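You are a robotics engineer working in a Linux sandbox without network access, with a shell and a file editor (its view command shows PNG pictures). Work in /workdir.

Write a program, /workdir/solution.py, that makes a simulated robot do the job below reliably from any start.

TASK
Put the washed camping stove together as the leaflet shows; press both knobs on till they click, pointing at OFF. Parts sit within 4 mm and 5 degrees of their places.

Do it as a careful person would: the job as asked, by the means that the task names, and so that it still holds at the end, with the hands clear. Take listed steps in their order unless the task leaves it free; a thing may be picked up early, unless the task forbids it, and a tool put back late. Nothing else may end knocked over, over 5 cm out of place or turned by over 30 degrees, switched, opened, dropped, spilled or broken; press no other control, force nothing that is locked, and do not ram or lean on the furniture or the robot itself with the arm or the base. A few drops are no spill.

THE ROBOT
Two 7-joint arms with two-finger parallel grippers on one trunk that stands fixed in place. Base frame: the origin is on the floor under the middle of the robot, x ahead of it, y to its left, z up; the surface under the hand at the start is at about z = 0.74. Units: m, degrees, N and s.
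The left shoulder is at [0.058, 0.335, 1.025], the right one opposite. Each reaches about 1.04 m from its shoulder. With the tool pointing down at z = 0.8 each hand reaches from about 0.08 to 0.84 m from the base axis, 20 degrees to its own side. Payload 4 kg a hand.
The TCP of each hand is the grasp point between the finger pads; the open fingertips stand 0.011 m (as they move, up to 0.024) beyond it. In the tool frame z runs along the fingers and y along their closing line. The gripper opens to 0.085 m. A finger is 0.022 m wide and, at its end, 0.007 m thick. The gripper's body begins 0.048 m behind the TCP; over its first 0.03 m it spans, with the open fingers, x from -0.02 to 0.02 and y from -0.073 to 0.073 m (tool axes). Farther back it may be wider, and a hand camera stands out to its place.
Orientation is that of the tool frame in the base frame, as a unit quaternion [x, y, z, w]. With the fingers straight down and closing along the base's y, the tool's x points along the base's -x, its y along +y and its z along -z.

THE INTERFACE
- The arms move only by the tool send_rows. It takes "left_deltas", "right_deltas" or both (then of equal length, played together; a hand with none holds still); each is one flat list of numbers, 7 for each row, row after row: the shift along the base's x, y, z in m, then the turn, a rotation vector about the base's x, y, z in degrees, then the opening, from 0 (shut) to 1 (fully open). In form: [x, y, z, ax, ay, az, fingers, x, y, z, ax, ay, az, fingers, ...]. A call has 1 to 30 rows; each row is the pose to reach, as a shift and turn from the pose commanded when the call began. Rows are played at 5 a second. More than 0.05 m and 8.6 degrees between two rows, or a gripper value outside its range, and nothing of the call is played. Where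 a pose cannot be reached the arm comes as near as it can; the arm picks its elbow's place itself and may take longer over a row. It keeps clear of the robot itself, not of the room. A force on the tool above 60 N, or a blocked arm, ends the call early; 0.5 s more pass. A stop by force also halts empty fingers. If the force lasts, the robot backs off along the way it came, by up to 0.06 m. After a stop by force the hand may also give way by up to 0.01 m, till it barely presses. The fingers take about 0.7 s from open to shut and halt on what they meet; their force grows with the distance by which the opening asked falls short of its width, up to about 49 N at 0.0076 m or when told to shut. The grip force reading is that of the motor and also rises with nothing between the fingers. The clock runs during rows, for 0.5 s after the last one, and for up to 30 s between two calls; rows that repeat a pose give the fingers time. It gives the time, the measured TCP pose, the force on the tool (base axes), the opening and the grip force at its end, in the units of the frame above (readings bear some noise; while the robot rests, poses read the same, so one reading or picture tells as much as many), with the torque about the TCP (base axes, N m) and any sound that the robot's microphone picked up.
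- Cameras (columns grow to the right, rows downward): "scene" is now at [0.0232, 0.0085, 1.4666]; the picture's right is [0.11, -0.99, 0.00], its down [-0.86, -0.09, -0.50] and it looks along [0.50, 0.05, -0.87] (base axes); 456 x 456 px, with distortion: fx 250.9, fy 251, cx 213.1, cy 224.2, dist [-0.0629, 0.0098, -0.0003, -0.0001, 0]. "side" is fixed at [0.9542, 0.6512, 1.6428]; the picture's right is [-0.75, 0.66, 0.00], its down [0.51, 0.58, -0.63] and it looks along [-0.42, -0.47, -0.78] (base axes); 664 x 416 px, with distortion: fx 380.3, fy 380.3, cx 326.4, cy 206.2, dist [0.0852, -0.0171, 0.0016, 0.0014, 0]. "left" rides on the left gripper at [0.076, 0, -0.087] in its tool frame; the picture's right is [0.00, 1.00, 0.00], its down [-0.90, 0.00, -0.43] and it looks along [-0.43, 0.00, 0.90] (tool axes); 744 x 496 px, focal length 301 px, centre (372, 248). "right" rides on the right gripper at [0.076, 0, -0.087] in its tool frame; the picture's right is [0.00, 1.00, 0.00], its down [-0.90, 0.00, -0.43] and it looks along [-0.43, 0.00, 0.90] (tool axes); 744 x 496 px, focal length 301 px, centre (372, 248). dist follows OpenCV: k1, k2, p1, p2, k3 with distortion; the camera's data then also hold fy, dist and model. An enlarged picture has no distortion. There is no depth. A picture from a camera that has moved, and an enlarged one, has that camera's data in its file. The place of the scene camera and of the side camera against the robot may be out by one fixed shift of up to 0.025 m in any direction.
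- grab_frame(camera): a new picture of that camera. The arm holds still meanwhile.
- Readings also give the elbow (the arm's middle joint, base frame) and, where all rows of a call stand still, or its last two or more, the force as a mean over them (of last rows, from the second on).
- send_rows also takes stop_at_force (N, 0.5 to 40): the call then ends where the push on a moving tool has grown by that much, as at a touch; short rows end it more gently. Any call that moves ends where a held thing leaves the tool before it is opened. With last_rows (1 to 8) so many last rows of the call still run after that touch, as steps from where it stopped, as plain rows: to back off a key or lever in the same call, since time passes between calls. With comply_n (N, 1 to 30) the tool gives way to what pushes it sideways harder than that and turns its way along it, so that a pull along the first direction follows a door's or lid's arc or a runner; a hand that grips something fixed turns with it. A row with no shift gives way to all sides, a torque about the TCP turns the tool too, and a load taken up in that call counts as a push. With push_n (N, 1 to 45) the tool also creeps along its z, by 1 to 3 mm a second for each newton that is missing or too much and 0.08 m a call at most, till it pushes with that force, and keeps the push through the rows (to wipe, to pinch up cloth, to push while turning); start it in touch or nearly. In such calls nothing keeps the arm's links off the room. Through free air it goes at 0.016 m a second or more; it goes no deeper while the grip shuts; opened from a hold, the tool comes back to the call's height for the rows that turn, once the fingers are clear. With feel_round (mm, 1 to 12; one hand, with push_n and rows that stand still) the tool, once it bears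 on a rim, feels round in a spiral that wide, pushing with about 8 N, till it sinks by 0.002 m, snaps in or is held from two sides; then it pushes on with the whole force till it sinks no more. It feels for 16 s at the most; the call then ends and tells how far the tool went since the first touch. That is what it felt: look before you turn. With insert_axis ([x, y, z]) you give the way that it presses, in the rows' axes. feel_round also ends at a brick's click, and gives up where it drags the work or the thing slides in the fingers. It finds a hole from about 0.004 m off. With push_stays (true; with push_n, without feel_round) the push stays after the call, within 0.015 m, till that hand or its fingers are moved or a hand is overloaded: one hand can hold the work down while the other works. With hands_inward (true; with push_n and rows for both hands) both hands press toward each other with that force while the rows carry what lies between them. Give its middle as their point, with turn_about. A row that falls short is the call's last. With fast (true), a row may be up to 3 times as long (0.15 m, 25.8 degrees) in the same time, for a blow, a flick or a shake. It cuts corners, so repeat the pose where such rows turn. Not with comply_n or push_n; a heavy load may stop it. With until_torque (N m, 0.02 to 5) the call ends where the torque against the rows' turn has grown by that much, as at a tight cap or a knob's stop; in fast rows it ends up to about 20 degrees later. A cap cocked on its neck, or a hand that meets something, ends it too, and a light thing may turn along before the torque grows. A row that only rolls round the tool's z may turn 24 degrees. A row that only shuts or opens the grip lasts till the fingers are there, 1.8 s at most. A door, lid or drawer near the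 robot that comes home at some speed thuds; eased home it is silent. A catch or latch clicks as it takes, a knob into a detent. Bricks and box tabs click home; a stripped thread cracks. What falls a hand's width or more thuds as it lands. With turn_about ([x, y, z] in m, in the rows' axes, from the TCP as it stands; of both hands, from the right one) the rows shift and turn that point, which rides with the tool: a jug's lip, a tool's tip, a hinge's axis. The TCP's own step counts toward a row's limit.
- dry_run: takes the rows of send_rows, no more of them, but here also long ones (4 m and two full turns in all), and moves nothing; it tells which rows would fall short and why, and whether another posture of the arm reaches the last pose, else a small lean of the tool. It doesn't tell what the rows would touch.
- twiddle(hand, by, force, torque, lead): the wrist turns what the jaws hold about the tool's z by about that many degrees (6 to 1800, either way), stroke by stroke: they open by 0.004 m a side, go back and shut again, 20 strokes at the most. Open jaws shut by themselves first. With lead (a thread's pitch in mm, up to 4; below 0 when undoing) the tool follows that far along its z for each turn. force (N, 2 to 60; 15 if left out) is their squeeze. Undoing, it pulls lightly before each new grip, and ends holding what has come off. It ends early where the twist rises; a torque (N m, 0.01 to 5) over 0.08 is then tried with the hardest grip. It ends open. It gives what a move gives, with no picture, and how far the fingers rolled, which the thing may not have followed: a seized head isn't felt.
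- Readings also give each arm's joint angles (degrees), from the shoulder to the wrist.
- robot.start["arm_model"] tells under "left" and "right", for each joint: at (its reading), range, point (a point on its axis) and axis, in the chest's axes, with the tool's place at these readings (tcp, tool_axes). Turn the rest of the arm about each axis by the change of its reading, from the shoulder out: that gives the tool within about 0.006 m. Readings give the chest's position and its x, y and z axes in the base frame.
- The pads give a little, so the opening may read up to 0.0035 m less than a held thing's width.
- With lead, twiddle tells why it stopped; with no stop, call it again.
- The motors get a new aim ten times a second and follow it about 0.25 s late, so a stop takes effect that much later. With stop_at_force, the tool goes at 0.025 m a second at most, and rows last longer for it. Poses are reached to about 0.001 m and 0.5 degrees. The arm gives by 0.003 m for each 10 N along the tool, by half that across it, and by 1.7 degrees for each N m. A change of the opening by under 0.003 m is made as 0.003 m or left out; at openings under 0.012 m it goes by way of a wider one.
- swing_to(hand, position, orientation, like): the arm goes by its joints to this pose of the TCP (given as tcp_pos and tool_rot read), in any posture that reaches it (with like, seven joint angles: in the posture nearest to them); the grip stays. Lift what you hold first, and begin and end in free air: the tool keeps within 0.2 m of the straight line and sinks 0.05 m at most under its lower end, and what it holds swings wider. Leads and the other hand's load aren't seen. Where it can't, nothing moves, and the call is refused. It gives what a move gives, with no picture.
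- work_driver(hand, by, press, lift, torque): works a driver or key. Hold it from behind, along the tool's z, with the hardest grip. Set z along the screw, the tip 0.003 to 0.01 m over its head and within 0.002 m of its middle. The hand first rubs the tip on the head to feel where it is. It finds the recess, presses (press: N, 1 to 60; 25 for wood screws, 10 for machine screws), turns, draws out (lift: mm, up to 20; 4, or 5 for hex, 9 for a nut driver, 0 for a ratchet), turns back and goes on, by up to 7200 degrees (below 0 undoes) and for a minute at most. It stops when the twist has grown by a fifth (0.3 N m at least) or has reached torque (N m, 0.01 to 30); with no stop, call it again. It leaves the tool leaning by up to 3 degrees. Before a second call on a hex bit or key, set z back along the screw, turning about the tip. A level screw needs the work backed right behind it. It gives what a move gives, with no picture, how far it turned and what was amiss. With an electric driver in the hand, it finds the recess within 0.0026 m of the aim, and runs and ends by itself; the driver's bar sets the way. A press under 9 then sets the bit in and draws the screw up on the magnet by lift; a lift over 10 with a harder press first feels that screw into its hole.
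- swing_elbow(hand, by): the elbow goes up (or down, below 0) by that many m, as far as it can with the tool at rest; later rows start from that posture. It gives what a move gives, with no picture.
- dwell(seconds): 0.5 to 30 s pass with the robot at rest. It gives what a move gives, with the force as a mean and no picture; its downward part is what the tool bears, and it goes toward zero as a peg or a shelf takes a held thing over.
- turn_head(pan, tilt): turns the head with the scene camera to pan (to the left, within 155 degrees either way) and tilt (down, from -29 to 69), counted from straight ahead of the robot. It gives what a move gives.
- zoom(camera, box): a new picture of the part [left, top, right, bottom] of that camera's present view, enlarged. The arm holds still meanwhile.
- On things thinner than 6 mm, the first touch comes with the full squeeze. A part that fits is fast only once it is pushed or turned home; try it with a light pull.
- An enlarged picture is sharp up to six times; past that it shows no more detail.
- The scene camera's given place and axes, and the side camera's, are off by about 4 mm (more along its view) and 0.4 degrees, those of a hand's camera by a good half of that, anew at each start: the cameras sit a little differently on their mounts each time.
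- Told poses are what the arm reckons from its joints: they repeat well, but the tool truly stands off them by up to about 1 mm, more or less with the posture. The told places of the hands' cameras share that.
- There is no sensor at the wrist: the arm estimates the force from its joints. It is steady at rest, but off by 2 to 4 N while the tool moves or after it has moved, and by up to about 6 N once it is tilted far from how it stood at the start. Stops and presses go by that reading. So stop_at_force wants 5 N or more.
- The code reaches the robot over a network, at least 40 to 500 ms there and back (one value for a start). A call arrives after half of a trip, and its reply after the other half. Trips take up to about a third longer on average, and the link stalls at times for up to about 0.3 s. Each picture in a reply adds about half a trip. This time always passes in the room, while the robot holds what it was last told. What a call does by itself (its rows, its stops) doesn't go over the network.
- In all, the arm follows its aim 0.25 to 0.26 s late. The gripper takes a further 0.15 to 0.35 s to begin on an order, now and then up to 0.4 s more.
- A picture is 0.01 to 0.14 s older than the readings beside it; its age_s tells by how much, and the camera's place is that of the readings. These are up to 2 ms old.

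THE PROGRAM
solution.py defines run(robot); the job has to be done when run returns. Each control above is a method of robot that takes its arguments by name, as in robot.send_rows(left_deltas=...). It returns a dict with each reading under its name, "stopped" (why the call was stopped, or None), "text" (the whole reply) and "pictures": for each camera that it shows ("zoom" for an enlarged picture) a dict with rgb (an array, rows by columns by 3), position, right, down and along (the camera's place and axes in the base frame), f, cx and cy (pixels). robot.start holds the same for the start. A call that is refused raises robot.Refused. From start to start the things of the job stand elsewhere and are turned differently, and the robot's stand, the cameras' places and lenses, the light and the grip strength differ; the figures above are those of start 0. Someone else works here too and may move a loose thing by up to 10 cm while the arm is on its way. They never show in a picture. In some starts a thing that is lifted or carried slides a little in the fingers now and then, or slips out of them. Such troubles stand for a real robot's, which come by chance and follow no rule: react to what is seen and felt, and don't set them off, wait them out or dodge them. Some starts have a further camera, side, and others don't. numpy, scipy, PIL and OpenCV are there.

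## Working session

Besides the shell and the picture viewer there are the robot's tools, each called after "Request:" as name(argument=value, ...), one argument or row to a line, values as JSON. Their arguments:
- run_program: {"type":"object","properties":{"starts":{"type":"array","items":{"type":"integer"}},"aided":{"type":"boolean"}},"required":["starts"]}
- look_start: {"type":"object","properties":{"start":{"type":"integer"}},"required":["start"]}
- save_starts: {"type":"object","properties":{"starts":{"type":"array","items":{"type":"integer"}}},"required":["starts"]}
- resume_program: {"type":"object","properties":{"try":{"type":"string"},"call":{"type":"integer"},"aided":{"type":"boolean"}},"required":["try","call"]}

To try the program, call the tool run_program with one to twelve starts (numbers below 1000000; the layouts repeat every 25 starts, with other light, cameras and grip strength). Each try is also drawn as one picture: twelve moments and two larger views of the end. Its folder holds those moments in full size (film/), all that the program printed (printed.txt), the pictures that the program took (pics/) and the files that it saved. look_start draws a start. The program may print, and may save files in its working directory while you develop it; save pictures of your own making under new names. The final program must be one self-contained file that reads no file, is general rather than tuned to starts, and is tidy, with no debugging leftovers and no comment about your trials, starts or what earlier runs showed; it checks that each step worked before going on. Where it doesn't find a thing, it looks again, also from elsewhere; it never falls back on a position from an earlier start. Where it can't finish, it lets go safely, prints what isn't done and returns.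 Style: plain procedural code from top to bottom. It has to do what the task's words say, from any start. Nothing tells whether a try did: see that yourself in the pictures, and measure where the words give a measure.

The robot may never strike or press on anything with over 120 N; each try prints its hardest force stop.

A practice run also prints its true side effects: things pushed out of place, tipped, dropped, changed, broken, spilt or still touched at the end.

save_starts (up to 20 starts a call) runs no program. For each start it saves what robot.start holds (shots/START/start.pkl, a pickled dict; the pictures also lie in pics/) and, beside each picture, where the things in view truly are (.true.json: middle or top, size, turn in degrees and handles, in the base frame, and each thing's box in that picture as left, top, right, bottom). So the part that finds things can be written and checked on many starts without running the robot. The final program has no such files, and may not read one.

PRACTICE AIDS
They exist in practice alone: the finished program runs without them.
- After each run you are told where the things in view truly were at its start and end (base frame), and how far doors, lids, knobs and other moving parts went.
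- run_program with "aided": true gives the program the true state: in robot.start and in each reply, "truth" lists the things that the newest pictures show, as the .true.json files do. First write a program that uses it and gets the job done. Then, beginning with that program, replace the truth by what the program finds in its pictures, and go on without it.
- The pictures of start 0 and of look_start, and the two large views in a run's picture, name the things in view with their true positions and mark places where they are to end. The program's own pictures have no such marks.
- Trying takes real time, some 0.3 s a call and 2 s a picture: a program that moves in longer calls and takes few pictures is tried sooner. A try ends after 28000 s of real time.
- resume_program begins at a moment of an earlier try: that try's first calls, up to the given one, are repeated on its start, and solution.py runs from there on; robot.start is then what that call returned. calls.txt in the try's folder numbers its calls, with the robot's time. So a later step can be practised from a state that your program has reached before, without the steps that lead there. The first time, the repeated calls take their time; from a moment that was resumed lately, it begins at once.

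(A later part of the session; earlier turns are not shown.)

View /workdir/runs/015_start0/film.png

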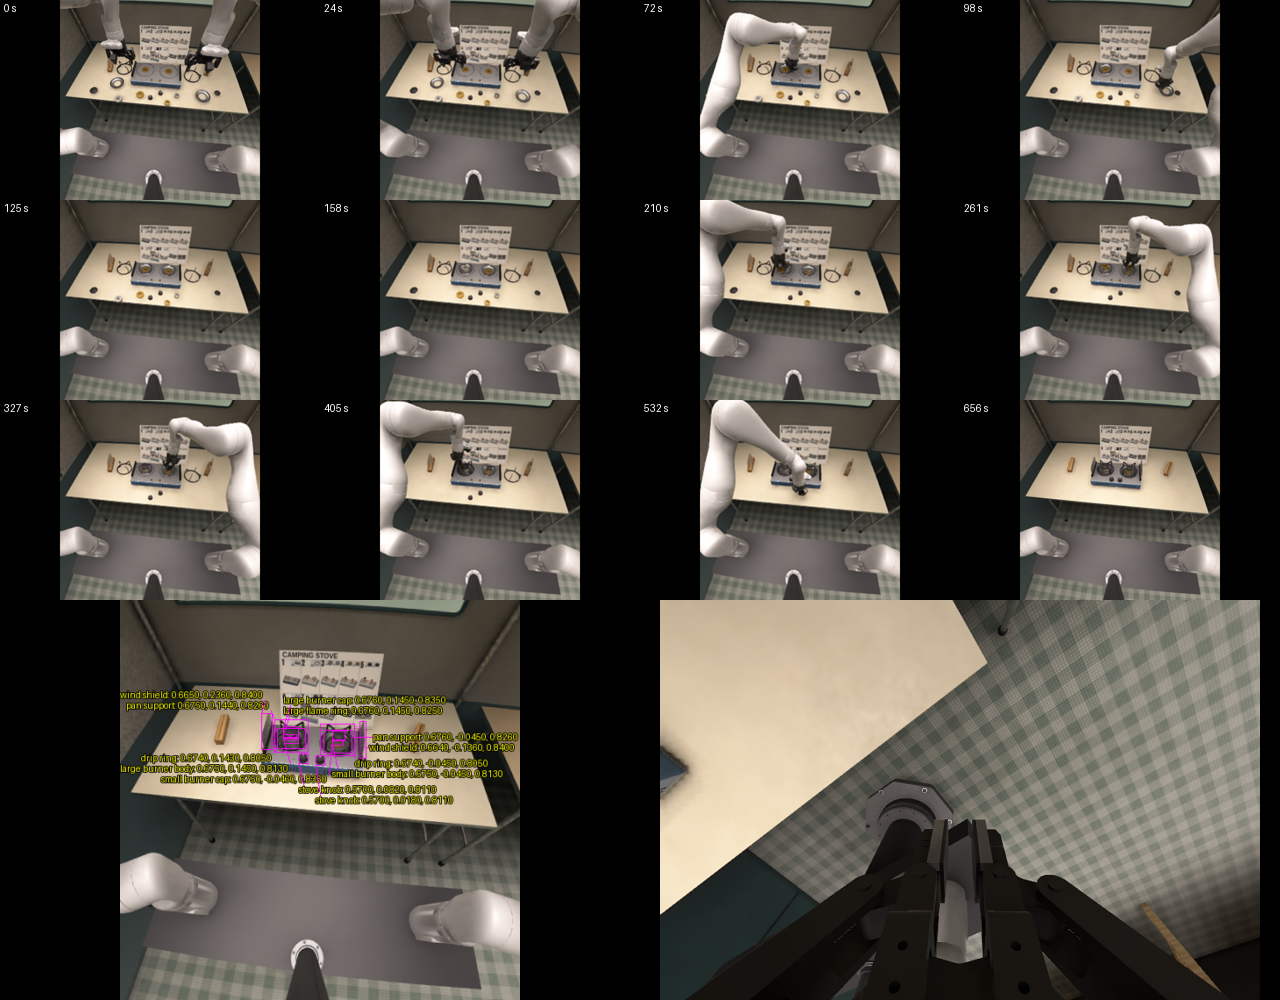

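```bash
cd /workdir && cut -c1-170 runs/015_start1/log.txt | grep -v 'down in put True'; echo; cut -c1-170 runs/015_start2/log.txt | grep -v 'down in put True'
```

```text
calib left #000 q0.91 [ 76.4  -0.3 -89.3]
calib right #002 q0.92 [ 76.8  -2.  -87.8]
stove True (array([773.7, 100.2, 798. ]), np.float64(-0.04)) [np.float32(0.14), np.float32(0.1)]
found #013 dr [631. 402.]; dr [ 602. -217.]; lbb [563. 282.]; sbb [571. -81.]; lfr [577. 206.]; sfr [525.  39.]; lbc [612. 625.]; sbc [ 574. -387.]; ps [891. 411.]; ps [ 
== drip ring (left) t=19 ('left', 'lean 9', 'cost 0.3')
  low #014 q0.86 (array([0.4, 0.9, 0.3]), 'err [-0.6  0.6  0.2] tilt 0.0/0')
  hand #015 q0.83 w 2.0 [-0.7  0.   0.6 -0.4  0.3 -0.3] err [-0.   0.5  0. ] tilt 0.7/1
  seat #016 q0.98 [ 0.1 -0.   0. ]
  check #017 q0.95 ok [-0.5  0.8  0.1  0.1 -0.   0. ] err [-0.6  1.   0.1] tilt 0.1/0
== drip ring (right) t=65 ('right', 'lean 10', 'cost 2.6')
  low #018 q0.90 (array([-0.3, -1. ,  0.5]), 'err [-0.3  0.   0.5] tilt 0.0/0')
  hand #019 q0.94 w 2.5 [ 0.3  0.1  1.   0.3 -0.  -0.2] err [-0.1  0.4  0.5] tilt 0.6/0
  seat #020 q0.99 [ 0.2 -0.2  0. ]
  check #021 q0.97 ok [-0.2 -0.   0.3  0.5 -0.1  0. ] err [ 0.6 -0.2  0.3] tilt 0.6/0
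== large burner body (left) t=96 ('left', 'lean 10', 'cost 1.9')
  low #022 q0.75 (array([0.4, 0.5, 0. ]), 'err [ 0.  -0.3 -0. ] tilt 0.0/0')
  hand #023 q0.65 w 56.0 [-0.1 -0.   0.8 -0.4  0.1 -0. ] err [0.1 0.2 0.1] tilt 0.1/0
  seat #024 q0.99 [ 0.  -0.1  0. ]
  check #025 q0.72 ok [-0.4  0.4  0.2 -0.1 -0.1 -0. ] err [-0.6  0.4  0.2] tilt 0.1/0
== small burner body (right) t=125 ('left', 'lean 20', 'cost 3.5')
  low #026 q0.93 (array([-0. , -0.6,  0. ]), 'err [0.  0.6 0. ] tilt 0.0/0')
  hand #027 q0.75 w 40.0 [ 0.3 -0.2  0.2  0.2 -0.4 -0.3] err [0.2 0.7 0.4] tilt 0.3/0
  seat #028 q0.99 [0.  0.2 0. ]
  down in put False [ 0.5 -0.3  0.2] F [-1.2, 0.6, 6.4]
  check #029 q0.87 ok [ 0.4 -0.1  0.3  0.   0.  -0. ] err [0.1 0.2 0.3] tilt 0.0/0
== large flame ring (left) t=150 ('left', 'lean 10', 'cost 1.8')
  low #030 q0.92 (array([-0.3,  0.4,  0.1]), 'err [-0.   0.5  0.1] tilt 0.0/0')
  hand #031 q0.90 w 57.5 [ 0.  -0.   0.4 -0.1  0.4  0.1] err [ 0.4 -0.  -0.2] tilt 0.4/0
  seat #032 q0.96 [-0.1  0.3  0. ]
  check #033 q0.91 ok [-0.1 -0.2 -0.   0.   0.3  0. ] err [-0.5  0.3 -0. ] tilt 0.3/0
== small flame ring (right) t=171 ('left', 'lean 20', 'cost 3.4')
  low #034 q0.91 (array([-0.9, -0.5,  0.2]), 'err [-0.2  0.1  0.2] tilt 0.0/0')
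  hand #035 q0.93 w 42.0 [-0.   0.1  0.   0.5 -0.1  0.1] err [-0.4  0.2  0.5] tilt 0.4/0
  seat #036 q0.97 [0.5 0.3 0. ]
  check #037 q0.86 ok [-0.4 -0.   0.5 -0.  -0.  -0. ] err [-0.3  0.5  0.5] tilt 0.0/0
== large burner cap (left) t=192 ('left', 'lean 10', 'cost 1.8')
  low #038 q0.99 (array([-0. ,  0.1,  0.4]), 'err [-0.6 -0.   0.8] tilt 0.0/0')
  hand #039 q0.92 w 59.5 [-0.3 -0.1 -0.5  0.1  0.1 -0. ] err [-0.6 -0.   0.6] tilt 0.1/0
  seat #040 q0.95 [-0.1  0.5  0. ]
  check #041 q0.98 ok [ 0.7 -0.8  0.7  0.1  0.2  0. ] err [-0.6 -0.2  0.2] tilt 0.3/0
== small burner cap (right) t=218 ('right', 'lean 20', 'cost 3.7')
  low #042 q0.99 (array([-0.5, -0.1,  0.2]), 'err [-0.4  0.   0.6] tilt 0.0/0')
  hand #043 q0.95 w 43.2 [ 0.2 -0.   0.2 -0.1 -0.2 -0.2] err [-0.6 -0.4 -0.2] tilt 0.2/0
  seat #044 q0.84 [ 0.1 -0.6  0. ]
  down in put False [0.3 0.3 0.4] F [-3.2, 0.4, 7.0]
  check #045 q0.97 ok [ 0.5  0.2 -0.1 -0.1  0.2  0. ] err [ 0.3 -0.2 -0.6] tilt 0.2/0
== pan support (left) t=246 ('left', 'lean 25', 'cost 5.8')
  low #046 q0.90 (array([-0.3, -0. ,  0. ]), 'err [-0.3  0.1 -0.2] yaw -0.0 tilt 0.0/0')
  hand #047 q0.85 w 4.7 [-0.1  0.1  0.7 -0.   0.   0.1] err [-0.6  0.6 -0.1] yaw 0.1 tilt 0.3/0
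  seat #048 q0.99 [ 0.2 -0.3  0. ]
  check #049 q0.82 ok [-0.6 -0.7  1.2 -1.1  0.3 -0.5] err [-0.  -0.3  1.2] yaw -0.5 tilt 1.1/0
== pan support (right) t=277 ('right', 'lean 20', 'cost 3.3')
  low #050 q0.89 (array([ 0.3, -0.5,  0.5]), 'err [-0.  -0.5  0.2] yaw -0.2 tilt 0.0/0')
   STOPPED stopped in row 5 (right hand): the held thing left the tool; the commanded pose is now the measured one 294.6 [('right', array([ 744., -177.,  891.]))]
pan support (right): stopped in row 5 (right hand): the held thing left the tool; the commanded pose is now the measured one
found #051 ps [ 792. -199.]; k [607. 128.]; k [591.  69.]; ws [647. 493.]; ws [ 748. -334.]
== pan support (right) t=299 ('right', 'lean 20', 'cost 3.3')
  low #052 q0.90 (array([-0.2,  0. ,  0.6]), 'err [0.  0.1 0.4] yaw -0.4 tilt 0.0/0')
  hand #053 q0.85 w 4.7 [-1.   0.2 -0.5  0.3  0.1 -0. ] err [ 0.3 -0.3  0.1] yaw -0.1 tilt 0.3/0
  seat #054 q0.96 [ 0.4 -0.9  0. ]
  check #055 q0.79 ok [-0.2  0.2  0.8  0.   0.5 -0. ] err [-0.5 -1.1  0.8] yaw -0.0 tilt 0.5/0
== knob (left) t=323 ('left', 'lean 10', 'cost 4.5')
  low #056 q0.96 (array([0.4, 1.2, 0.1]), 'err [-0.1  0.1  0.7] yaw 0.1 tilt 0.0/0')
  hand #057 q0.92 w 31.5 [-0.  -0.1  0.5 -0.6  0.2  0.1] err [-0.2  0.4 -0.2] yaw 0.4 tilt 0.5/0
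  seat #058 q0.98 [ 0.2 -0.4  0. ]
  check #059 q0.95 ok [ 0.3 -0.3  0.5  0.2 -0.1  0.5] err [ 0.2 -0.5  0. ] yaw -0.5 tilt 0.2/0
  down in press_knob True [ 0.4 -0.   0.2] F [-0.7, 0.4, 0.5]
   [heard: snap ('snap') at 385.4 in press_knob]
  pressed [-13.2, 5.4, 39.6] [ 0.5  0.1 -1.3]
  check #060 q0.96 ok [-0.1  0.1  0.4 -0.1 -0.1  0.5] err [-0.2 -0.  -0.1] yaw 0.5 tilt 0.2/0
== knob (right) t=388 ('left', 'lean 0', 'cost 1.1')
  low #061 q0.96 (array([-1. , -0.7,  0.4]), 'err [ 0.  -0.3  0.8] yaw 0.2 tilt 0.0/0')
  hand #062 q0.96 w 32.0 [ 0.1 -0.1 -0.1  0.  -0.2  0.3] err [-0.3  0.6  0.2] yaw 0.3 tilt 0.3/0
  seat #063 q0.98 [0.2 0.  0. ]
  check #064 q0.96 ok [ 0.1  0.1  0.6 -0.1 -0.   0.3] err [0.  0.4 0.1] yaw 0.2 tilt 0.1/0
  down in press_knob True [ 0.6 -0.3 -0.1] F [0.2, 0.7, 0.7]
   [heard: snap ('snap') at 433.7 in press_knob]
  pressed [-11.3, 6.0, 31.0] [ 0.5 -0.6 -1.2]
  check #065 q0.97 ok [ 0.1 -0.2  0.5 -0.  -0.1  0.1] err [ 0.   0.1 -0. ] yaw 0.1 tilt 0.1/0
== wind shield (left) t=436 ('left', 'lean 10', 'cost 2.1')
  low #066 q0.92 (array([0.1, 0.2, 0.2]), 'err [-1.   0.3  0.6] yaw -0.1 tilt 0.0/0')
  hand #066 q0.92 w 2.7 [ 0.8  0.   0.6 -0.3  0.1 -0.1] err [ 115.7 -181.3  128.6] yaw 0.0 tilt 0.1/0
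  seat #067 q0.88 [-0.4 -0.9  0.1]
  check #068 q0.90 ok [ 0.6  0.3  0.3 -1.7  0.1  0.1] err [-0.9  0.2 -0.2] yaw 0.2 tilt 1.7/2
== wind shield (right) t=460 ('right', 'lean 20', 'cost 3.1')
  low #069 q0.93 (array([ 0.8, -0.1,  0.1]), 'err [ 0.2 -0.6  0.5] yaw 0.2 tilt 0.0/0')
  hand #069 q0.93 w 2.7 [ 0.9 -0.  -0.5  0.4 -0.1  0.5] err [ 15.2 273.5 128.1] yaw -6.8 tilt 0.3/0
  seat #070 q0.96 [ 0.4 -0.4  0. ]
  down in put False [ 0.4 -0.1  0. ] F [-2.5, 0.0, 6.4]
  check #071 q0.82 ok [ 0.2 -0.2  0.1 -0.2 -0.2 -0.3] err [ 0.  -0.6  0.6] yaw -0.4 tilt 0.3/0
The stove is put together.
END t=498 cpu=30

calib left #000 q0.93 [ 74.9  -3.4 -88.9]
calib right #002 q0.95 [ 74.8  -1.7 -88.1]
stove True (array([673.6,  -0.2, 798. ]), np.float64(0.11)) [np.float32(0.16), np.float32(0.19)]
found #013 dr [620. 335.]; dr [ 524. -322.]; lbb [ 485. -112.]; sbb [ 434. -183.]; lfr [408. 167.]; sfr [416.  15.]; lbc [510. 462.]; sbc [ 517. -551.]; ps [787. 309.]; p
== drip ring (left) t=22 ('left', 'lean 9', 'cost 0.0')
  low #014 q0.86 (array([-0.6,  1.8,  0.1]), 'err [-1.3  0.6  0. ] tilt 0.0/0')
   STOPPED stopped in row 5 (left hand): the held thing left the tool; the commanded pose is now the measured one 58.0 [('left', array([610., 281., 862.]))]
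drip ring (left): stopped in row 5 (left hand): the held thing left the tool; the commanded pose is now the measured one
found #015 dr [620. 332.]; dr [ 524. -322.]; lbb [ 485. -112.]; sbb [ 434. -183.]; lfr [408. 167.]; sfr [416.  15.]; lbc [510. 462.]; sbc [ 517. -551.]; ps [787. 309.]; p
== drip ring (left) t=62 ('left', 'lean 9', 'cost 0.0')
  low #016 q0.85 (array([-0.5,  0.8,  0.2]), 'err [-0.6  0.5  0.1] tilt 0.0/0')
  hand #017 q0.75 w 2.2 [-1.   0.2 -0.3 -0.5 -0.  -0.1] err [-1.3  0.2 -0.3] tilt 0.4/0
  seat #018 q0.99 [ 0.1  0.1 -0. ]
  check #019 q0.93 ok [ 0.5 -0.2  0.3 -0.   0.1 -0. ] err [-1.   0.7  0.3] tilt 0.1/0
== drip ring (right) t=86 ('right', 'lean 9', 'cost 0.0')
  low #020 q0.96 (array([-0.1, -1.5, -0.2]), 'err [-0.5 -0.  -0.1] tilt 0.0/0')
  hand #021 q0.97 w 4.1 [-0.4 -0.2  0.6  0.1 -0.3  0. ] err [-0.2 -0.3 -0.7] tilt 0.7/0
  seat #022 q0.98 [-0.4  0.5 -0. ]
  check #023 q0.94 ok [ 0.9 -0.  -0.4 -0.1  0.   0. ] err [-0.8 -0.8 -0.4] tilt 0.1/0
== large burner body (left) t=118 ('left', 'lean 0', 'cost 1.5')
  low #024 q0.94 (array([ 0.2, -0.9, -0. ]), 'err [-0.2 -0.5 -0. ] tilt 0.0/0')
  hand #025 q0.82 w 55.9 [ 0.1  0.   0.  -0.2  0.2 -0.2] err [-1.   0.6  0.3] tilt 0.3/0
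  seat #026 q0.99 [-0.   0.6 -0. ]
  check #027 q0.88 ok [-0.1 -0.2  0.3 -0.   0.2 -0. ] err [-0.7  0.1  0.3] tilt 0.2/0
== small burner body (right) t=153 ('right', 'lean 0', 'cost 0.1')
  low #028 q0.91 (array([-0.2, -0.1, -0.1]), 'err [-0.7  0.1 -0.1] tilt 0.0/0')
  hand #029 q0.76 w 38.9 [-0.1 -0.1  0.3  0.1 -0.2 -0. ] err [-0.1  0.4  0. ] tilt 0.3/0
  seat #030 q0.99 [-0.   0.2 -0. ]
  check #031 q0.89 ok [-0.4  0.3 -0.1  0.1 -0.1  0. ] err [-0.7  0.2 -0.1] tilt 0.1/0
== large flame ring (left) t=182 ('left', 'lean 0', 'cost 0.0')
  low #032 q0.91 (array([0.9, 1.8, 0. ]), 'err [-0.8  0.7 -0. ] tilt 0.0/0')
  hand #033 q0.93 w 57.7 [ 0.2 -0.1 -0.2  0.4 -0.1 -0. ] err [-0.5  0.2 -0.5] tilt 0.5/1
  seat #034 q0.97 [ 0.1  0.6 -0. ]
  check #035 q0.92 ok [-0.3 -0.3  0.  -0.1  0.5 -0. ] err [-0.6  0.   0. ] tilt 0.5/0
== small flame ring (right) t=213 ('right', 'lean 0', 'cost 0.6')
  low #036 q0.92 (array([-0.3, -0.1,  0.1]), 'err [-1.   0.1  0.1] tilt 0.0/0')
  hand #037 q0.93 w 41.4 [ 0.2  0.1  0.1  0.2 -0.6 -0.4] err [-0.2  0.3  0.7] tilt 0.6/0
  seat #038 q0.97 [-0.   0.3 -0. ]
  check #039 q0.91 ok [-0.5  0.7 -0.2  0.   0.2 -0. ] err [-0.7  0.7 -0.2] tilt 0.2/0
== large burner cap (left) t=242 ('left', 'lean 0', 'cost 0.0')
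  low #040 q0.01 NOT THERE
found #041 lbc [455. 380.]; sbc [ 517. -551.]; ps [787. 309.]; ps [ 695. -299.]; k [500.  56.]; k [494. -40.]; ws [655. 466.]; ws [ 576. -454.]
== large burner cap (left) t=257 ('left', 'lean 0', 'cost 0.0')
  low #042 q0.99 (array([-0.8,  0.9,  0.3]), 'err [-0.9 -0.3  0.8] tilt 0.0/0')
  hand #043 q0.95 w 58.8 [-2.4 -0.6 -1.1  0.7 -3.   0.2] err [-3.3  0.5 -1.3] tilt 3.4/1
  seat #044 q0.94 [ 0.3  0.4 -0. ]
  hand #045 q0.89 w 58.8 [-2.7 -0.6 -1.4  0.6 -3.   0.1] err [-3.5  1.4 -0.6] tilt 0.5/2
  seat #046 q0.93 [-0.1  0.7 -0. ]
  hand #047 q0.91 w 58.8 [-2.6 -0.6 -1.3  0.8 -3.   0.1] err [-3.5  0.7 -0.9] tilt 0.1/3
  seat #048 q0.93 [ 1.   0.4 -0. ]
  hand #049 q0.94 w 58.8 [-2.6 -0.6 -1.4  0.7 -3.1  0.1] err [-3.9  0.7 -0.5] tilt 0.6/3
  seat #050 q0.93 [ 1.4  0.6 -0. ]
  check #051 q0.89 ok [ 0.1 -0.6  0.5 -0.2 -0.1  0. ] err [-1.  -0.2  0. ] tilt 0.2/0
== small burner cap (right) t=306 ('right', 'lean 0', 'cost 0.1')
  low #052 q0.99 (array([-0.9, -0.3,  0.2]), 'err [-0.6  0.5  0.6] tilt 0.0/0')
  hand #053 q0.92 w 44.0 [-0.1  0.1  0.6  0.2 -0.3 -0.2] err [-0.8  0.4  0.5] tilt 0.7/0
  seat #054 q0.88 [-0.3  1.1 -0. ]
  check #055 q0.94 ok [ 0.1  0.3 -0.1  0.2 -0.4 -0. ] err [-0.5  0.1 -0.6] tilt 0.5/0
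== pan support (left) t=339 ('left', 'lean 10', 'cost 1.7')
  low #056 q0.91 (array([1.4, 0.8, 0.6]), 'err [-0.1 -0.6 -0.1] yaw 0.3 tilt 0.0/0')
   STOPPED stopped in row 5 (left hand): the held thing left the tool; the commanded pose is now the measured one 358.0 [('left', array([747., 278., 897.]))]
pan support (left): stopped in row 5 (left hand): the held thing left the tool; the commanded pose is now the measured one
found #057 ps [784. 306.]; ps [ 695. -299.]; k [500.  56.]; k [494. -40.]; ws [655. 466.]; ws [ 576. -454.]
== pan support (left) t=362 ('left', 'lean 5', 'cost 1.6')
  low #058 q0.89 (array([ 0.2, -0.2,  0.6]), 'err [-0.7 -0.9  0.2] yaw 0.4 tilt 0.0/0')
  hand #059 q0.87 w 4.8 [0.1 0.1 0.2 0.1 0.  0.1] err [-0.4  1.   0.9] yaw 0.2 tilt 0.4/0
  seat #060 q0.95 [ 2.3 -1.2 -0. ]
  check #061 q0.80 BAD [-1.3  0.2  5.4  0.8  1.2 -0.2] err [-0.6 -0.1  5.4] yaw -0.1 tilt 1.4/0
== pan support (left) t=385 ('left', 'lean 0', 'cost 0.2')
  low #062 q0.82 (array([ 0.2, -0.3,  0.6]), 'err [-0.4 -0.4  6. ] yaw -0.2 tilt 1.4/0')
  hand #063 q0.84 w 4.8 [ 0.4  0.6 -5.7 -0.6 -0.4  0.1] err [-0.3  0.6  0.4] yaw 0.3 tilt 0.8/1
  seat #064 q0.95 [ 1.7 -1.5 -0. ]
  check #065 q0.77 ok [ 0.6  0.2  1.1  0.4 -0.1  0.1] err [-0.   0.3  1.1] yaw 0.2 tilt 0.4/0
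== pan support (right) t=403 ('right', 'lean 0', 'cost 0.2')
  low #066 q0.90 (array([-0.7, -0.4,  0.2]), 'err [-0.7  0.2 -0. ] yaw -0.1 tilt 0.0/0')
   STOPPED stopped in row 5 (right hand): the held thing left the tool; the commanded pose is now the measured one 420.1 [('right', array([ 650., -278.,  887.]))]
pan support (right): stopped in row 5 (right hand): the held thing left the tool; the commanded pose is now the measured one
found #067 ps [ 694. -298.]; k [500.  56.]; k [494. -40.]; ws [655. 466.]; ws [ 576. -454.]
== pan support (right) t=425 ('right', 'lean 0', 'cost 0.2')
  low #068 q0.91 (array([-0.4, -0.4,  0.6]), 'err [-0.9  0.6  0. ] yaw 0.1 tilt 0.0/0')
  hand #069 q0.85 w 4.8 [-0.2 -0.   0.3  0.1 -0.3 -0.1] err [-0.2  0.3  0.4] yaw -0.5 tilt 0.2/0
  seat #070 q0.87 [ 1.2  1.2 -0. ]
  check #071 q0.73 ok [-1.2  0.5  2.6 -2.4  0.5  1.6] err [-2.1  0.9  2.6] yaw 1.7 tilt 2.4/0
== knob (left) t=450 ('left', 'lean 0', 'cost 5.0')
  low #072 q0.95 (array([ 0.2, -0. ,  0.1]), 'err [-0.2  0.3  0.6] yaw -0.0 tilt 0.0/0')
  hand #073 q0.94 w 31.1 [-0.5  0.1  0.7 -0.1  0.2  0.3] err [-0.5 -0.5  0.9] yaw 0.2 tilt 0.3/0
  seat #074 q0.98 [-0.   0.2 -0. ]
  check #075 q0.96 ok [-0.3 -0.8  0.5 -0.2 -0.1  0.4] err [-0.8  0.   0. ] yaw 0.5 tilt 0.2/0
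  down in press_knob True [0.6 0.6 0.1] F [0.5, 0.8, 3.7]
   [heard: snap ('snap') at 513.6 in press_knob]
  pressed [-10.0, 6.5, 36.6] [ 0.7  0.8 -0.9]
  check #076 q0.97 ok [ 0.  -0.4  0.6 -0.2 -0.1  0.4] err [-0.5 -0.5  0.1] yaw 0.6 tilt 0.3/0
== knob (right) t=516 ('right', 'lean 0', 'cost 0.2')
  low #077 q0.97 (array([ 0. , -0.8, -0. ]), 'err [-0.3 -0.3  0.5] yaw -0.4 tilt 0.0/0')
  hand #078 q0.94 w 31.8 [ 0.1 -0.   0.6  0.  -0.2 -0.1] err [-0.8  0.1  0.1] yaw 0.2 tilt 0.1/0
  seat #079 q0.98 [-0.3  0.2 -0. ]
  hand #080 q0.93 w 31.8 [ 0.1 -0.   0.6  0.   0.   0. ] err [-0.7 -0.8  0.2] yaw 0.3 tilt 0.1/0
  seat #081 q0.98 [-0.5 -0.1 -0. ]
  check #082 q0.96 ok [ 0.4  0.8  0.2  0.  -0.3 -0.3] err [-0.5  0.3 -0.3] yaw -0.2 tilt 0.3/0
  down in press_knob True [-0.  -0.5 -0.3] F [-1.5, 1.0, 1.3]
   [heard: snap ('snap') at 578.3 in press_knob]
  pressed [-11.8, -5.6, 33.1] [ 0.1 -0.7 -1.5]
  check #083 q0.97 ok [ 0.7  0.6  0.1  0.2 -0.3 -0.3] err [-0.3 -0.  -0.4] yaw -0.2 tilt 0.3/0
== wind shield (left) t=581 ('left', 'lean 0', 'cost 0.0')
  low #084 q0.86 (array([0.7, 1.1, 0.1]), 'err [-1.1 -0.1  0.6] yaw -0.1 tilt 0.0/0')
  hand #084 q0.86 w 3.0 [ 0.7  0.   0.   0.1  0.3 -0.7] err [   5.7 -256.3  128.3] yaw -23.1 tilt 0.1/0
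  seat #085 q0.96 [-0.2 -1.3  0.2]
  check #086 q0.95 ok [-0.6  0.2  0.5  1.5 -0.2 -0.1] err [-0.6 -2.2  1. ] yaw 0.2 tilt 1.5/0
== wind shield (right) t=614 ('right', 'lean 0', 'cost 0.0')
  low #087 q0.90 (array([-1.2, -0.3, -0.2]), 'err [-0.6  0.6  0.3] yaw -0.1 tilt 0.0/0')
  hand #087 q0.90 w 3.0 [-0.4  0.   0.2  0.3  0.2 -0.1] err [ 88.5 294.  128.5] yaw 11.9 tilt 0.4/0
  seat #088 q0.96 [-0.5  0.8  0.2]
  check #089 q0.95 ok [-1.5 -0.2 -1.6  1.2 -0.6 -0.1] err [-2.5  1.2 -2.1] yaw 0.1 tilt 1.3/3
The stove is put together.
END t=653 cpu=31
```

```bash
cd /workdir && cat vt.py ds.py mont.py
```

```text
"""dev harness"""
import sys,os,time,pickle,glob
src=''.join(open('/workdir/src/'+f).read() for f in sorted(os.listdir('/workdir/src')) if f[0] in 'abcdef' and 'stub' not in f and f.endswith('.py'))
exec(compile(src,'all','exec'))
open('/tmp/all.py','w').write(src)
import ds
from mont import mont
np.set_printoptions(suppress=True,precision=2,linewidth=200)
NOM=np.eye(4); NOM[:3,:3]=Rotation.from_matrix(CAMERA_AXES).as_matrix(); NOM[:3,3]=(75.6,0,-86.45)
world.mount={h:NOM for h in HANDS}; world.table_tint={h:.15 for h in HANDS}; world.table=740.
RUNS=[r.split('/')[-1] for r in sorted(glob.glob('/workdir/runs/01[34]_*'))]
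TN={'knob':'stove knob'}
def P(d):
    p=prepare(d['shot'],d['hand'],d['tool'],d['opening']); p.d=d; return p
def tpose(kind,t): return frame(np.array(t['centre'])*1e3-[0,0,kind.height/2],t['yaw']+(45 if kind is PAN else 90))
def trues(kind,d): return [tpose(kind,t) for t in d['truth'] if t['name']==TN.get(kind.name,kind.name)]
def true_stove(run):
    for d in ds.pics(run,'calib'):
        for t in d['truth']:
            if t['name']=='camping stove': return frame((t['centre'][0]*1e3+16,t['centre'][1]*1e3,798))
def overlay(p,items,txt='',mask=True,r=1.2):
    im=p.d['shot']['rgb'][:,:,::-1].copy(); im=(255*(im/255.)**.8).astype(np.uint8)
    if mask:
        cs,_=cv2.findContours((p.free<.5).astype(np.uint8),cv2.RETR_LIST,cv2.CHAIN_APPROX_SIMPLE); cv2.drawContours(im,cs,-1,(255,255,0),1)
    for shape,pose in items:
        e=moved(pose,shape.edges); e=e[((place_of(camera_of(p))-e[:,0])*e[:,2]).sum(1)>0]
        for u in project(p,e[:,0]):
            if np.all(np.abs(u)<5000): cv2.circle(im,(int(u[0]*16),int(u[1]*16)),int(r*16),(255,0,255),-1,cv2.LINE_AA,4)
    return ds.label(p.d,im,txt)
def use(run):
    world.mount,world.table_tint,world.stoves=pickle.load(open('/workdir/cache/%s.pkl'%run,'rb'))

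def start_pic(s,h):
    d=pickle.load(open('/workdir/shots/%d/start.pkl'%s,'rb')); tool=shift(*np.multiply(d[h+'_tcp_pos'],1e3)); tool[:3,:3]=Rotation.from_quat(d[h+'_tool_rot']).as_matrix()
    return dict(shot=d['pictures'][h],hand=h,tool=tool,opening=d[h+'_grip_width']*1e3,f='x/shotstart%d/000.pkl'%s,tag=h)
def curve_offsets(p,curves,pose,reach=1.0):
    out=[]
    for c in curves:
        e=moved(pose,c)
        if not (((place_of(camera_of(p))-e[:,0])*e[:,2]).sum(1)>0).any(): out.append(np.nan); continue
        _,_,o,t,_=edge_offsets(p,e,reach); out.append(np.median(o[t>.3]) if (t>.3).sum()>1 else np.nan)
    return out
import pickle,glob,cv2,numpy as np
from mont import mont
def load(f):
    d=pickle.load(open(f,'rb')); d['shot']['rgb']=cv2.imdecode(d['shot'].pop('png'),1); d['f']=f; return d
_idx={}
def index(run):
    if run not in _idx: _idx[run]=[(f,pickle.load(open(f,'rb'))['tag']) for f in sorted(glob.glob(run+'/pic*.pkl'))]
    return _idx[run]
def pics(pattern,*words):
    for run in sorted(glob.glob('/workdir/runs/'+pattern)):
        for f,t in index(run):
            if all(w in t for w in words): yield load(f)
def label(d,im=None,txt=''):
    im=(d['shot']['rgb'][:,:,::-1] if im is None else im).copy()
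    cv2.putText(im,d['f'].split('/')[-2][4:]+' '+d['f'][-7:-4]+' '+d['tag']+' '+txt,(4,26),0,.8,(0,255,0),2); return im
if __name__=='__main__':
    import sys
    L=list(pics(sys.argv[1],*sys.argv[4:])); n=int(sys.argv[2]); c=int(sys.argv[3])
    L=[L[i] for i in np.linspace(0,len(L)-1,min(n,len(L))).astype(int)]
    mont([label(d) for d in L],c,2/c,'/workdir/m.png',gamma=.8)
#!/usr/bin/env python3
import sys,cv2,numpy as np,os
def mont(files,cols=2,scale=1.0,out='/workdir/m.png',gain=1.0,gamma=1.0):
    ims=[]
    for f in files:
        im=cv2.imread(f) if isinstance(f,str) else f
        if im is None: print('missing',f); continue
        if im.ndim==2: im=cv2.cvtColor(im,cv2.COLOR_GRAY2BGR)
        im=cv2.resize(im,None,fx=scale,fy=scale,interpolation=cv2.INTER_AREA if scale<1 else cv2.INTER_CUBIC)
        if gamma!=1: im=(255*(im/255.)**gamma).astype(np.uint8)
        if isinstance(f,str): cv2.putText(im,os.path.basename(f)[:-4],(3,14),0,0.5,(0,255,0),1)
        ims.append(im)
    H=max(i.shape[0] for i in ims);W=max(i.shape[1] for i in ims)
    rows=(len(ims)+cols-1)//cols
    C=np.zeros((rows*H,cols*W,3),np.uint8)
    for k,i in enumerate(ims): C[k//cols*H:k//cols*H+i.shape[0],k%cols*W:k%cols*W+i.shape[1]]=i
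    cv2.imwrite(out,C)
if __name__=='__main__':
    mont(sys.argv[4:],int(sys.argv[1]),float(sys.argv[2]),gamma=float(sys.argv[3]))
```

Request:
run_program(
  starts=[3,4,6,7,9,11,13,16,20,21,22,23],
  aided=true,
)

```text
start 3: the simulator could not run this start; take another

start 4: the simulator could not run this start; take another

start 6: the simulator could not run this start; take another

start 7: the simulator could not run this start; take another

start 9: the simulator could not run this start; take another

start 11: the simulator could not run this start; take another

start 13: the simulator could not run this start; take another

start 16: the simulator could not run this start; take another

start 20: the simulator could not run this start; take another

start 21: the simulator could not run this start; take another

start 22: the program ran to its end; ended at 589 s after 312 calls; force stops 0; side effects: none; picture: runs/016_start22/film.png
truly, at the start (base frame, m): drip ring middle [0.49, 0.25, 0.747], turned -169.0 degrees; large burner body middle [0.477, 0.136, 0.75], turned -92.0 degrees; large flame ring middle [0.448, 0.057, 0.748], turned -85.0 degrees; large burner cap middle [0.468, 0.408, 0.747], turned 67.0 degrees; pan support middle [0.695, 0.25, 0.768], turned -110.0 degrees; wind shield middle [0.636, 0.42, 0.786], turned -105.0 degrees; drip ring middle [0.503, -0.365, 0.747], turned 136.0 degrees; small burner body middle [0.49, -0.08, 0.75], turned 106.0 degrees; small flame ring middle [0.437, -0.161, 0.748], turned 6.0 degrees; small burner cap middle [0.534, -0.621, 0.747], turned -163.0 degrees; pan support middle [0.695, -0.35, 0.768], turned -70.0 degrees; wind shield middle [0.689, -0.512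, 0.786], turned -103.0 degrees; stove knob middle [0.438, -0.017, 0.75], turned -122.0 degrees; stove knob middle [0.419, -0.083, 0.75], turned 119.0 degrees; camping stove middle [0.657, -0.05, 0.781], turned -90.0 degrees
truly, at the end (base frame, m): drip ring middle [0.674, 0.044, 0.805], turned 162.0 degrees; large burner body middle [0.675, 0.045, 0.813], turned -82.0 degrees; large flame ring middle [0.675, 0.044, 0.825], turned -66.0 degrees; large burner cap middle [0.676, 0.044, 0.835], turned 37.0 degrees; pan support middle [0.676, 0.044, 0.826], turned 180.0 degrees; wind shield middle [0.664, 0.136, 0.84], turned -90.0 degrees; drip ring middle [0.674, -0.144, 0.805], turned 156.0 degrees; small burner body middle [0.674, -0.145, 0.813], turned 106.0 degrees; small flame ring middle [0.675, -0.144, 0.825], turned 6.0 degrees; small burner cap middle [0.675, -0.144, 0.835], turned -113.0 degrees; pan support middle [0.675, -0.143, 0.826], turned 0.0 degrees; wind shield middle [0.665, -0.236, 0.84], turned -90.0 degrees; stove knob middle [0.57, -0.018, 0.811], turned -90.0 degrees; stove knob middle [0.57, -0.082, 0.811], turned -90.0 degrees; shield stand middle [0.636, 0.42, 0.755], turned -105.0 degrees
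The stove is put together.
END t=589 cpu=61

start 23: the simulator could not run this start; take another
```

```bash
cd /workdir; ls runs | tail -20; for d in runs/016_*; do echo $d $(ls $d | wc -l) $(ls $d | grep -v '^pic0' | tr '\n' ' '); done; free -m; df -h /workdir | tail -1; dmesg 2>/dev/null | tail -5; cat /sys/fs/cgroup/memory.events /sys/fs/cgroup/memory.peak /sys/fs/cgroup/memory.max 2>/dev/null; ps aux | head -20
```

```text
014_start18
014_start19
014_start3
014_start5
014_start8
015_start0
015_start1
015_start2
016_start11
016_start13
016_start16
016_start20
016_start21
016_start22
016_start23
016_start3
016_start4
016_start6
016_start7
016_start9
runs/016_start11 18 log.txt pics printed.txt solution.py
runs/016_start13 18 log.txt pics printed.txt solution.py
runs/016_start16 18 log.txt pics printed.txt solution.py
runs/016_start20 18 log.txt pics printed.txt solution.py
runs/016_start21 18 log.txt pics printed.txt solution.py
runs/016_start22 77 calls.txt film film.png log.txt pics printed.txt solution.py
runs/016_start23 18 log.txt pics printed.txt solution.py
runs/016_start3 18 log.txt pics printed.txt solution.py
runs/016_start4 18 log.txt pics printed.txt solution.py
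runs/016_start6 18 log.txt pics printed.txt solution.py
runs/016_start7 18 log.txt pics printed.txt solution.py
runs/016_start9 18 log.txt pics printed.txt solution.py
               total        used        free      shared  buff/cache   available
Mem:            3984         352        3410          13         444        3631
Swap:              0           0           0
/dev/vda        252G  3.6G   78G   5% /
USER       PID %CPU %MEM    VSZ   RSS TTY      STAT START   TIME COMMAND
root         1  0.4  0.3  65580 13276 ?        S<Ll 09:41   0:43 /process_api --firecracker-init --addr 0.0.0.0:2024 --max-ws-buffer-size 32768 --block-local-connections --log-vsock-port 5002 --control-vsock-port 5001 --listen-vsock-port 2024 --tcp-readiness-only --auth-required
root         2  0.0  0.0      0     0 ?        S    09:41   0:00 [kthreadd]
root         3  0.0  0.0      0     0 ?        S    09:41   0:00 [pool_workqueue_release]
root         4  0.0  0.0      0     0 ?        I<   09:41   0:00 [kworker/R-rcu_gp]
root         5  0.0  0.0      0     0 ?        I<   09:41   0:00 [kworker/R-sync_wq]
root         6  0.0  0.0      0     0 ?        I<   09:41   0:00 [kworker/R-kvfree_rcu_reclaim]
root         7  0.0  0.0      0     0 ?        I<   09:41   0:00 [kworker/R-slub_flushwq]
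root         8  0.0  0.0      0     0 ?        I<   09:41   0:00 [kworker/R-netns]
root        10  0.0  0.0      0     0 ?        I<   09:41   0:00 [kworker/0:0H-kblockd]
root        13  0.0  0.0      0     0 ?        I<   09:41   0:00 [kworker/R-mm_percpu_wq]
root        14  0.0  0.0      0     0 ?        S    09:41   0:00 [ksoftirqd/0]
root        15  0.0  0.0      0     0 ?        I    09:41   0:00 [rcu_preempt]
root        16  0.0  0.0      0     0 ?        S    09:41   0:00 [rcu_exp_par_gp_kthread_worker/0]
root        17  0.0  0.0      0     0 ?        S    09:41   0:00 [rcu_exp_gp_kthread_worker]
root        18  0.0  0.0      0     0 ?        S    09:41   0:00 [migration/0]
root        19  0.0  0.0      0     0 ?        I<   09:41   0:00 [kworker/R-vmap_drain]
root        20  0.0  0.0      0     0 ?        I<   09:41   0:00 [kworker/R-vmap_drain_helpers]
root        21  0.0  0.0      0     0 ?        S    09:41   0:00 [cpuhp/0]
root        22  0.0  0.0      0     0 ?        S    09:41   0:00 [cpuhp/1]
```

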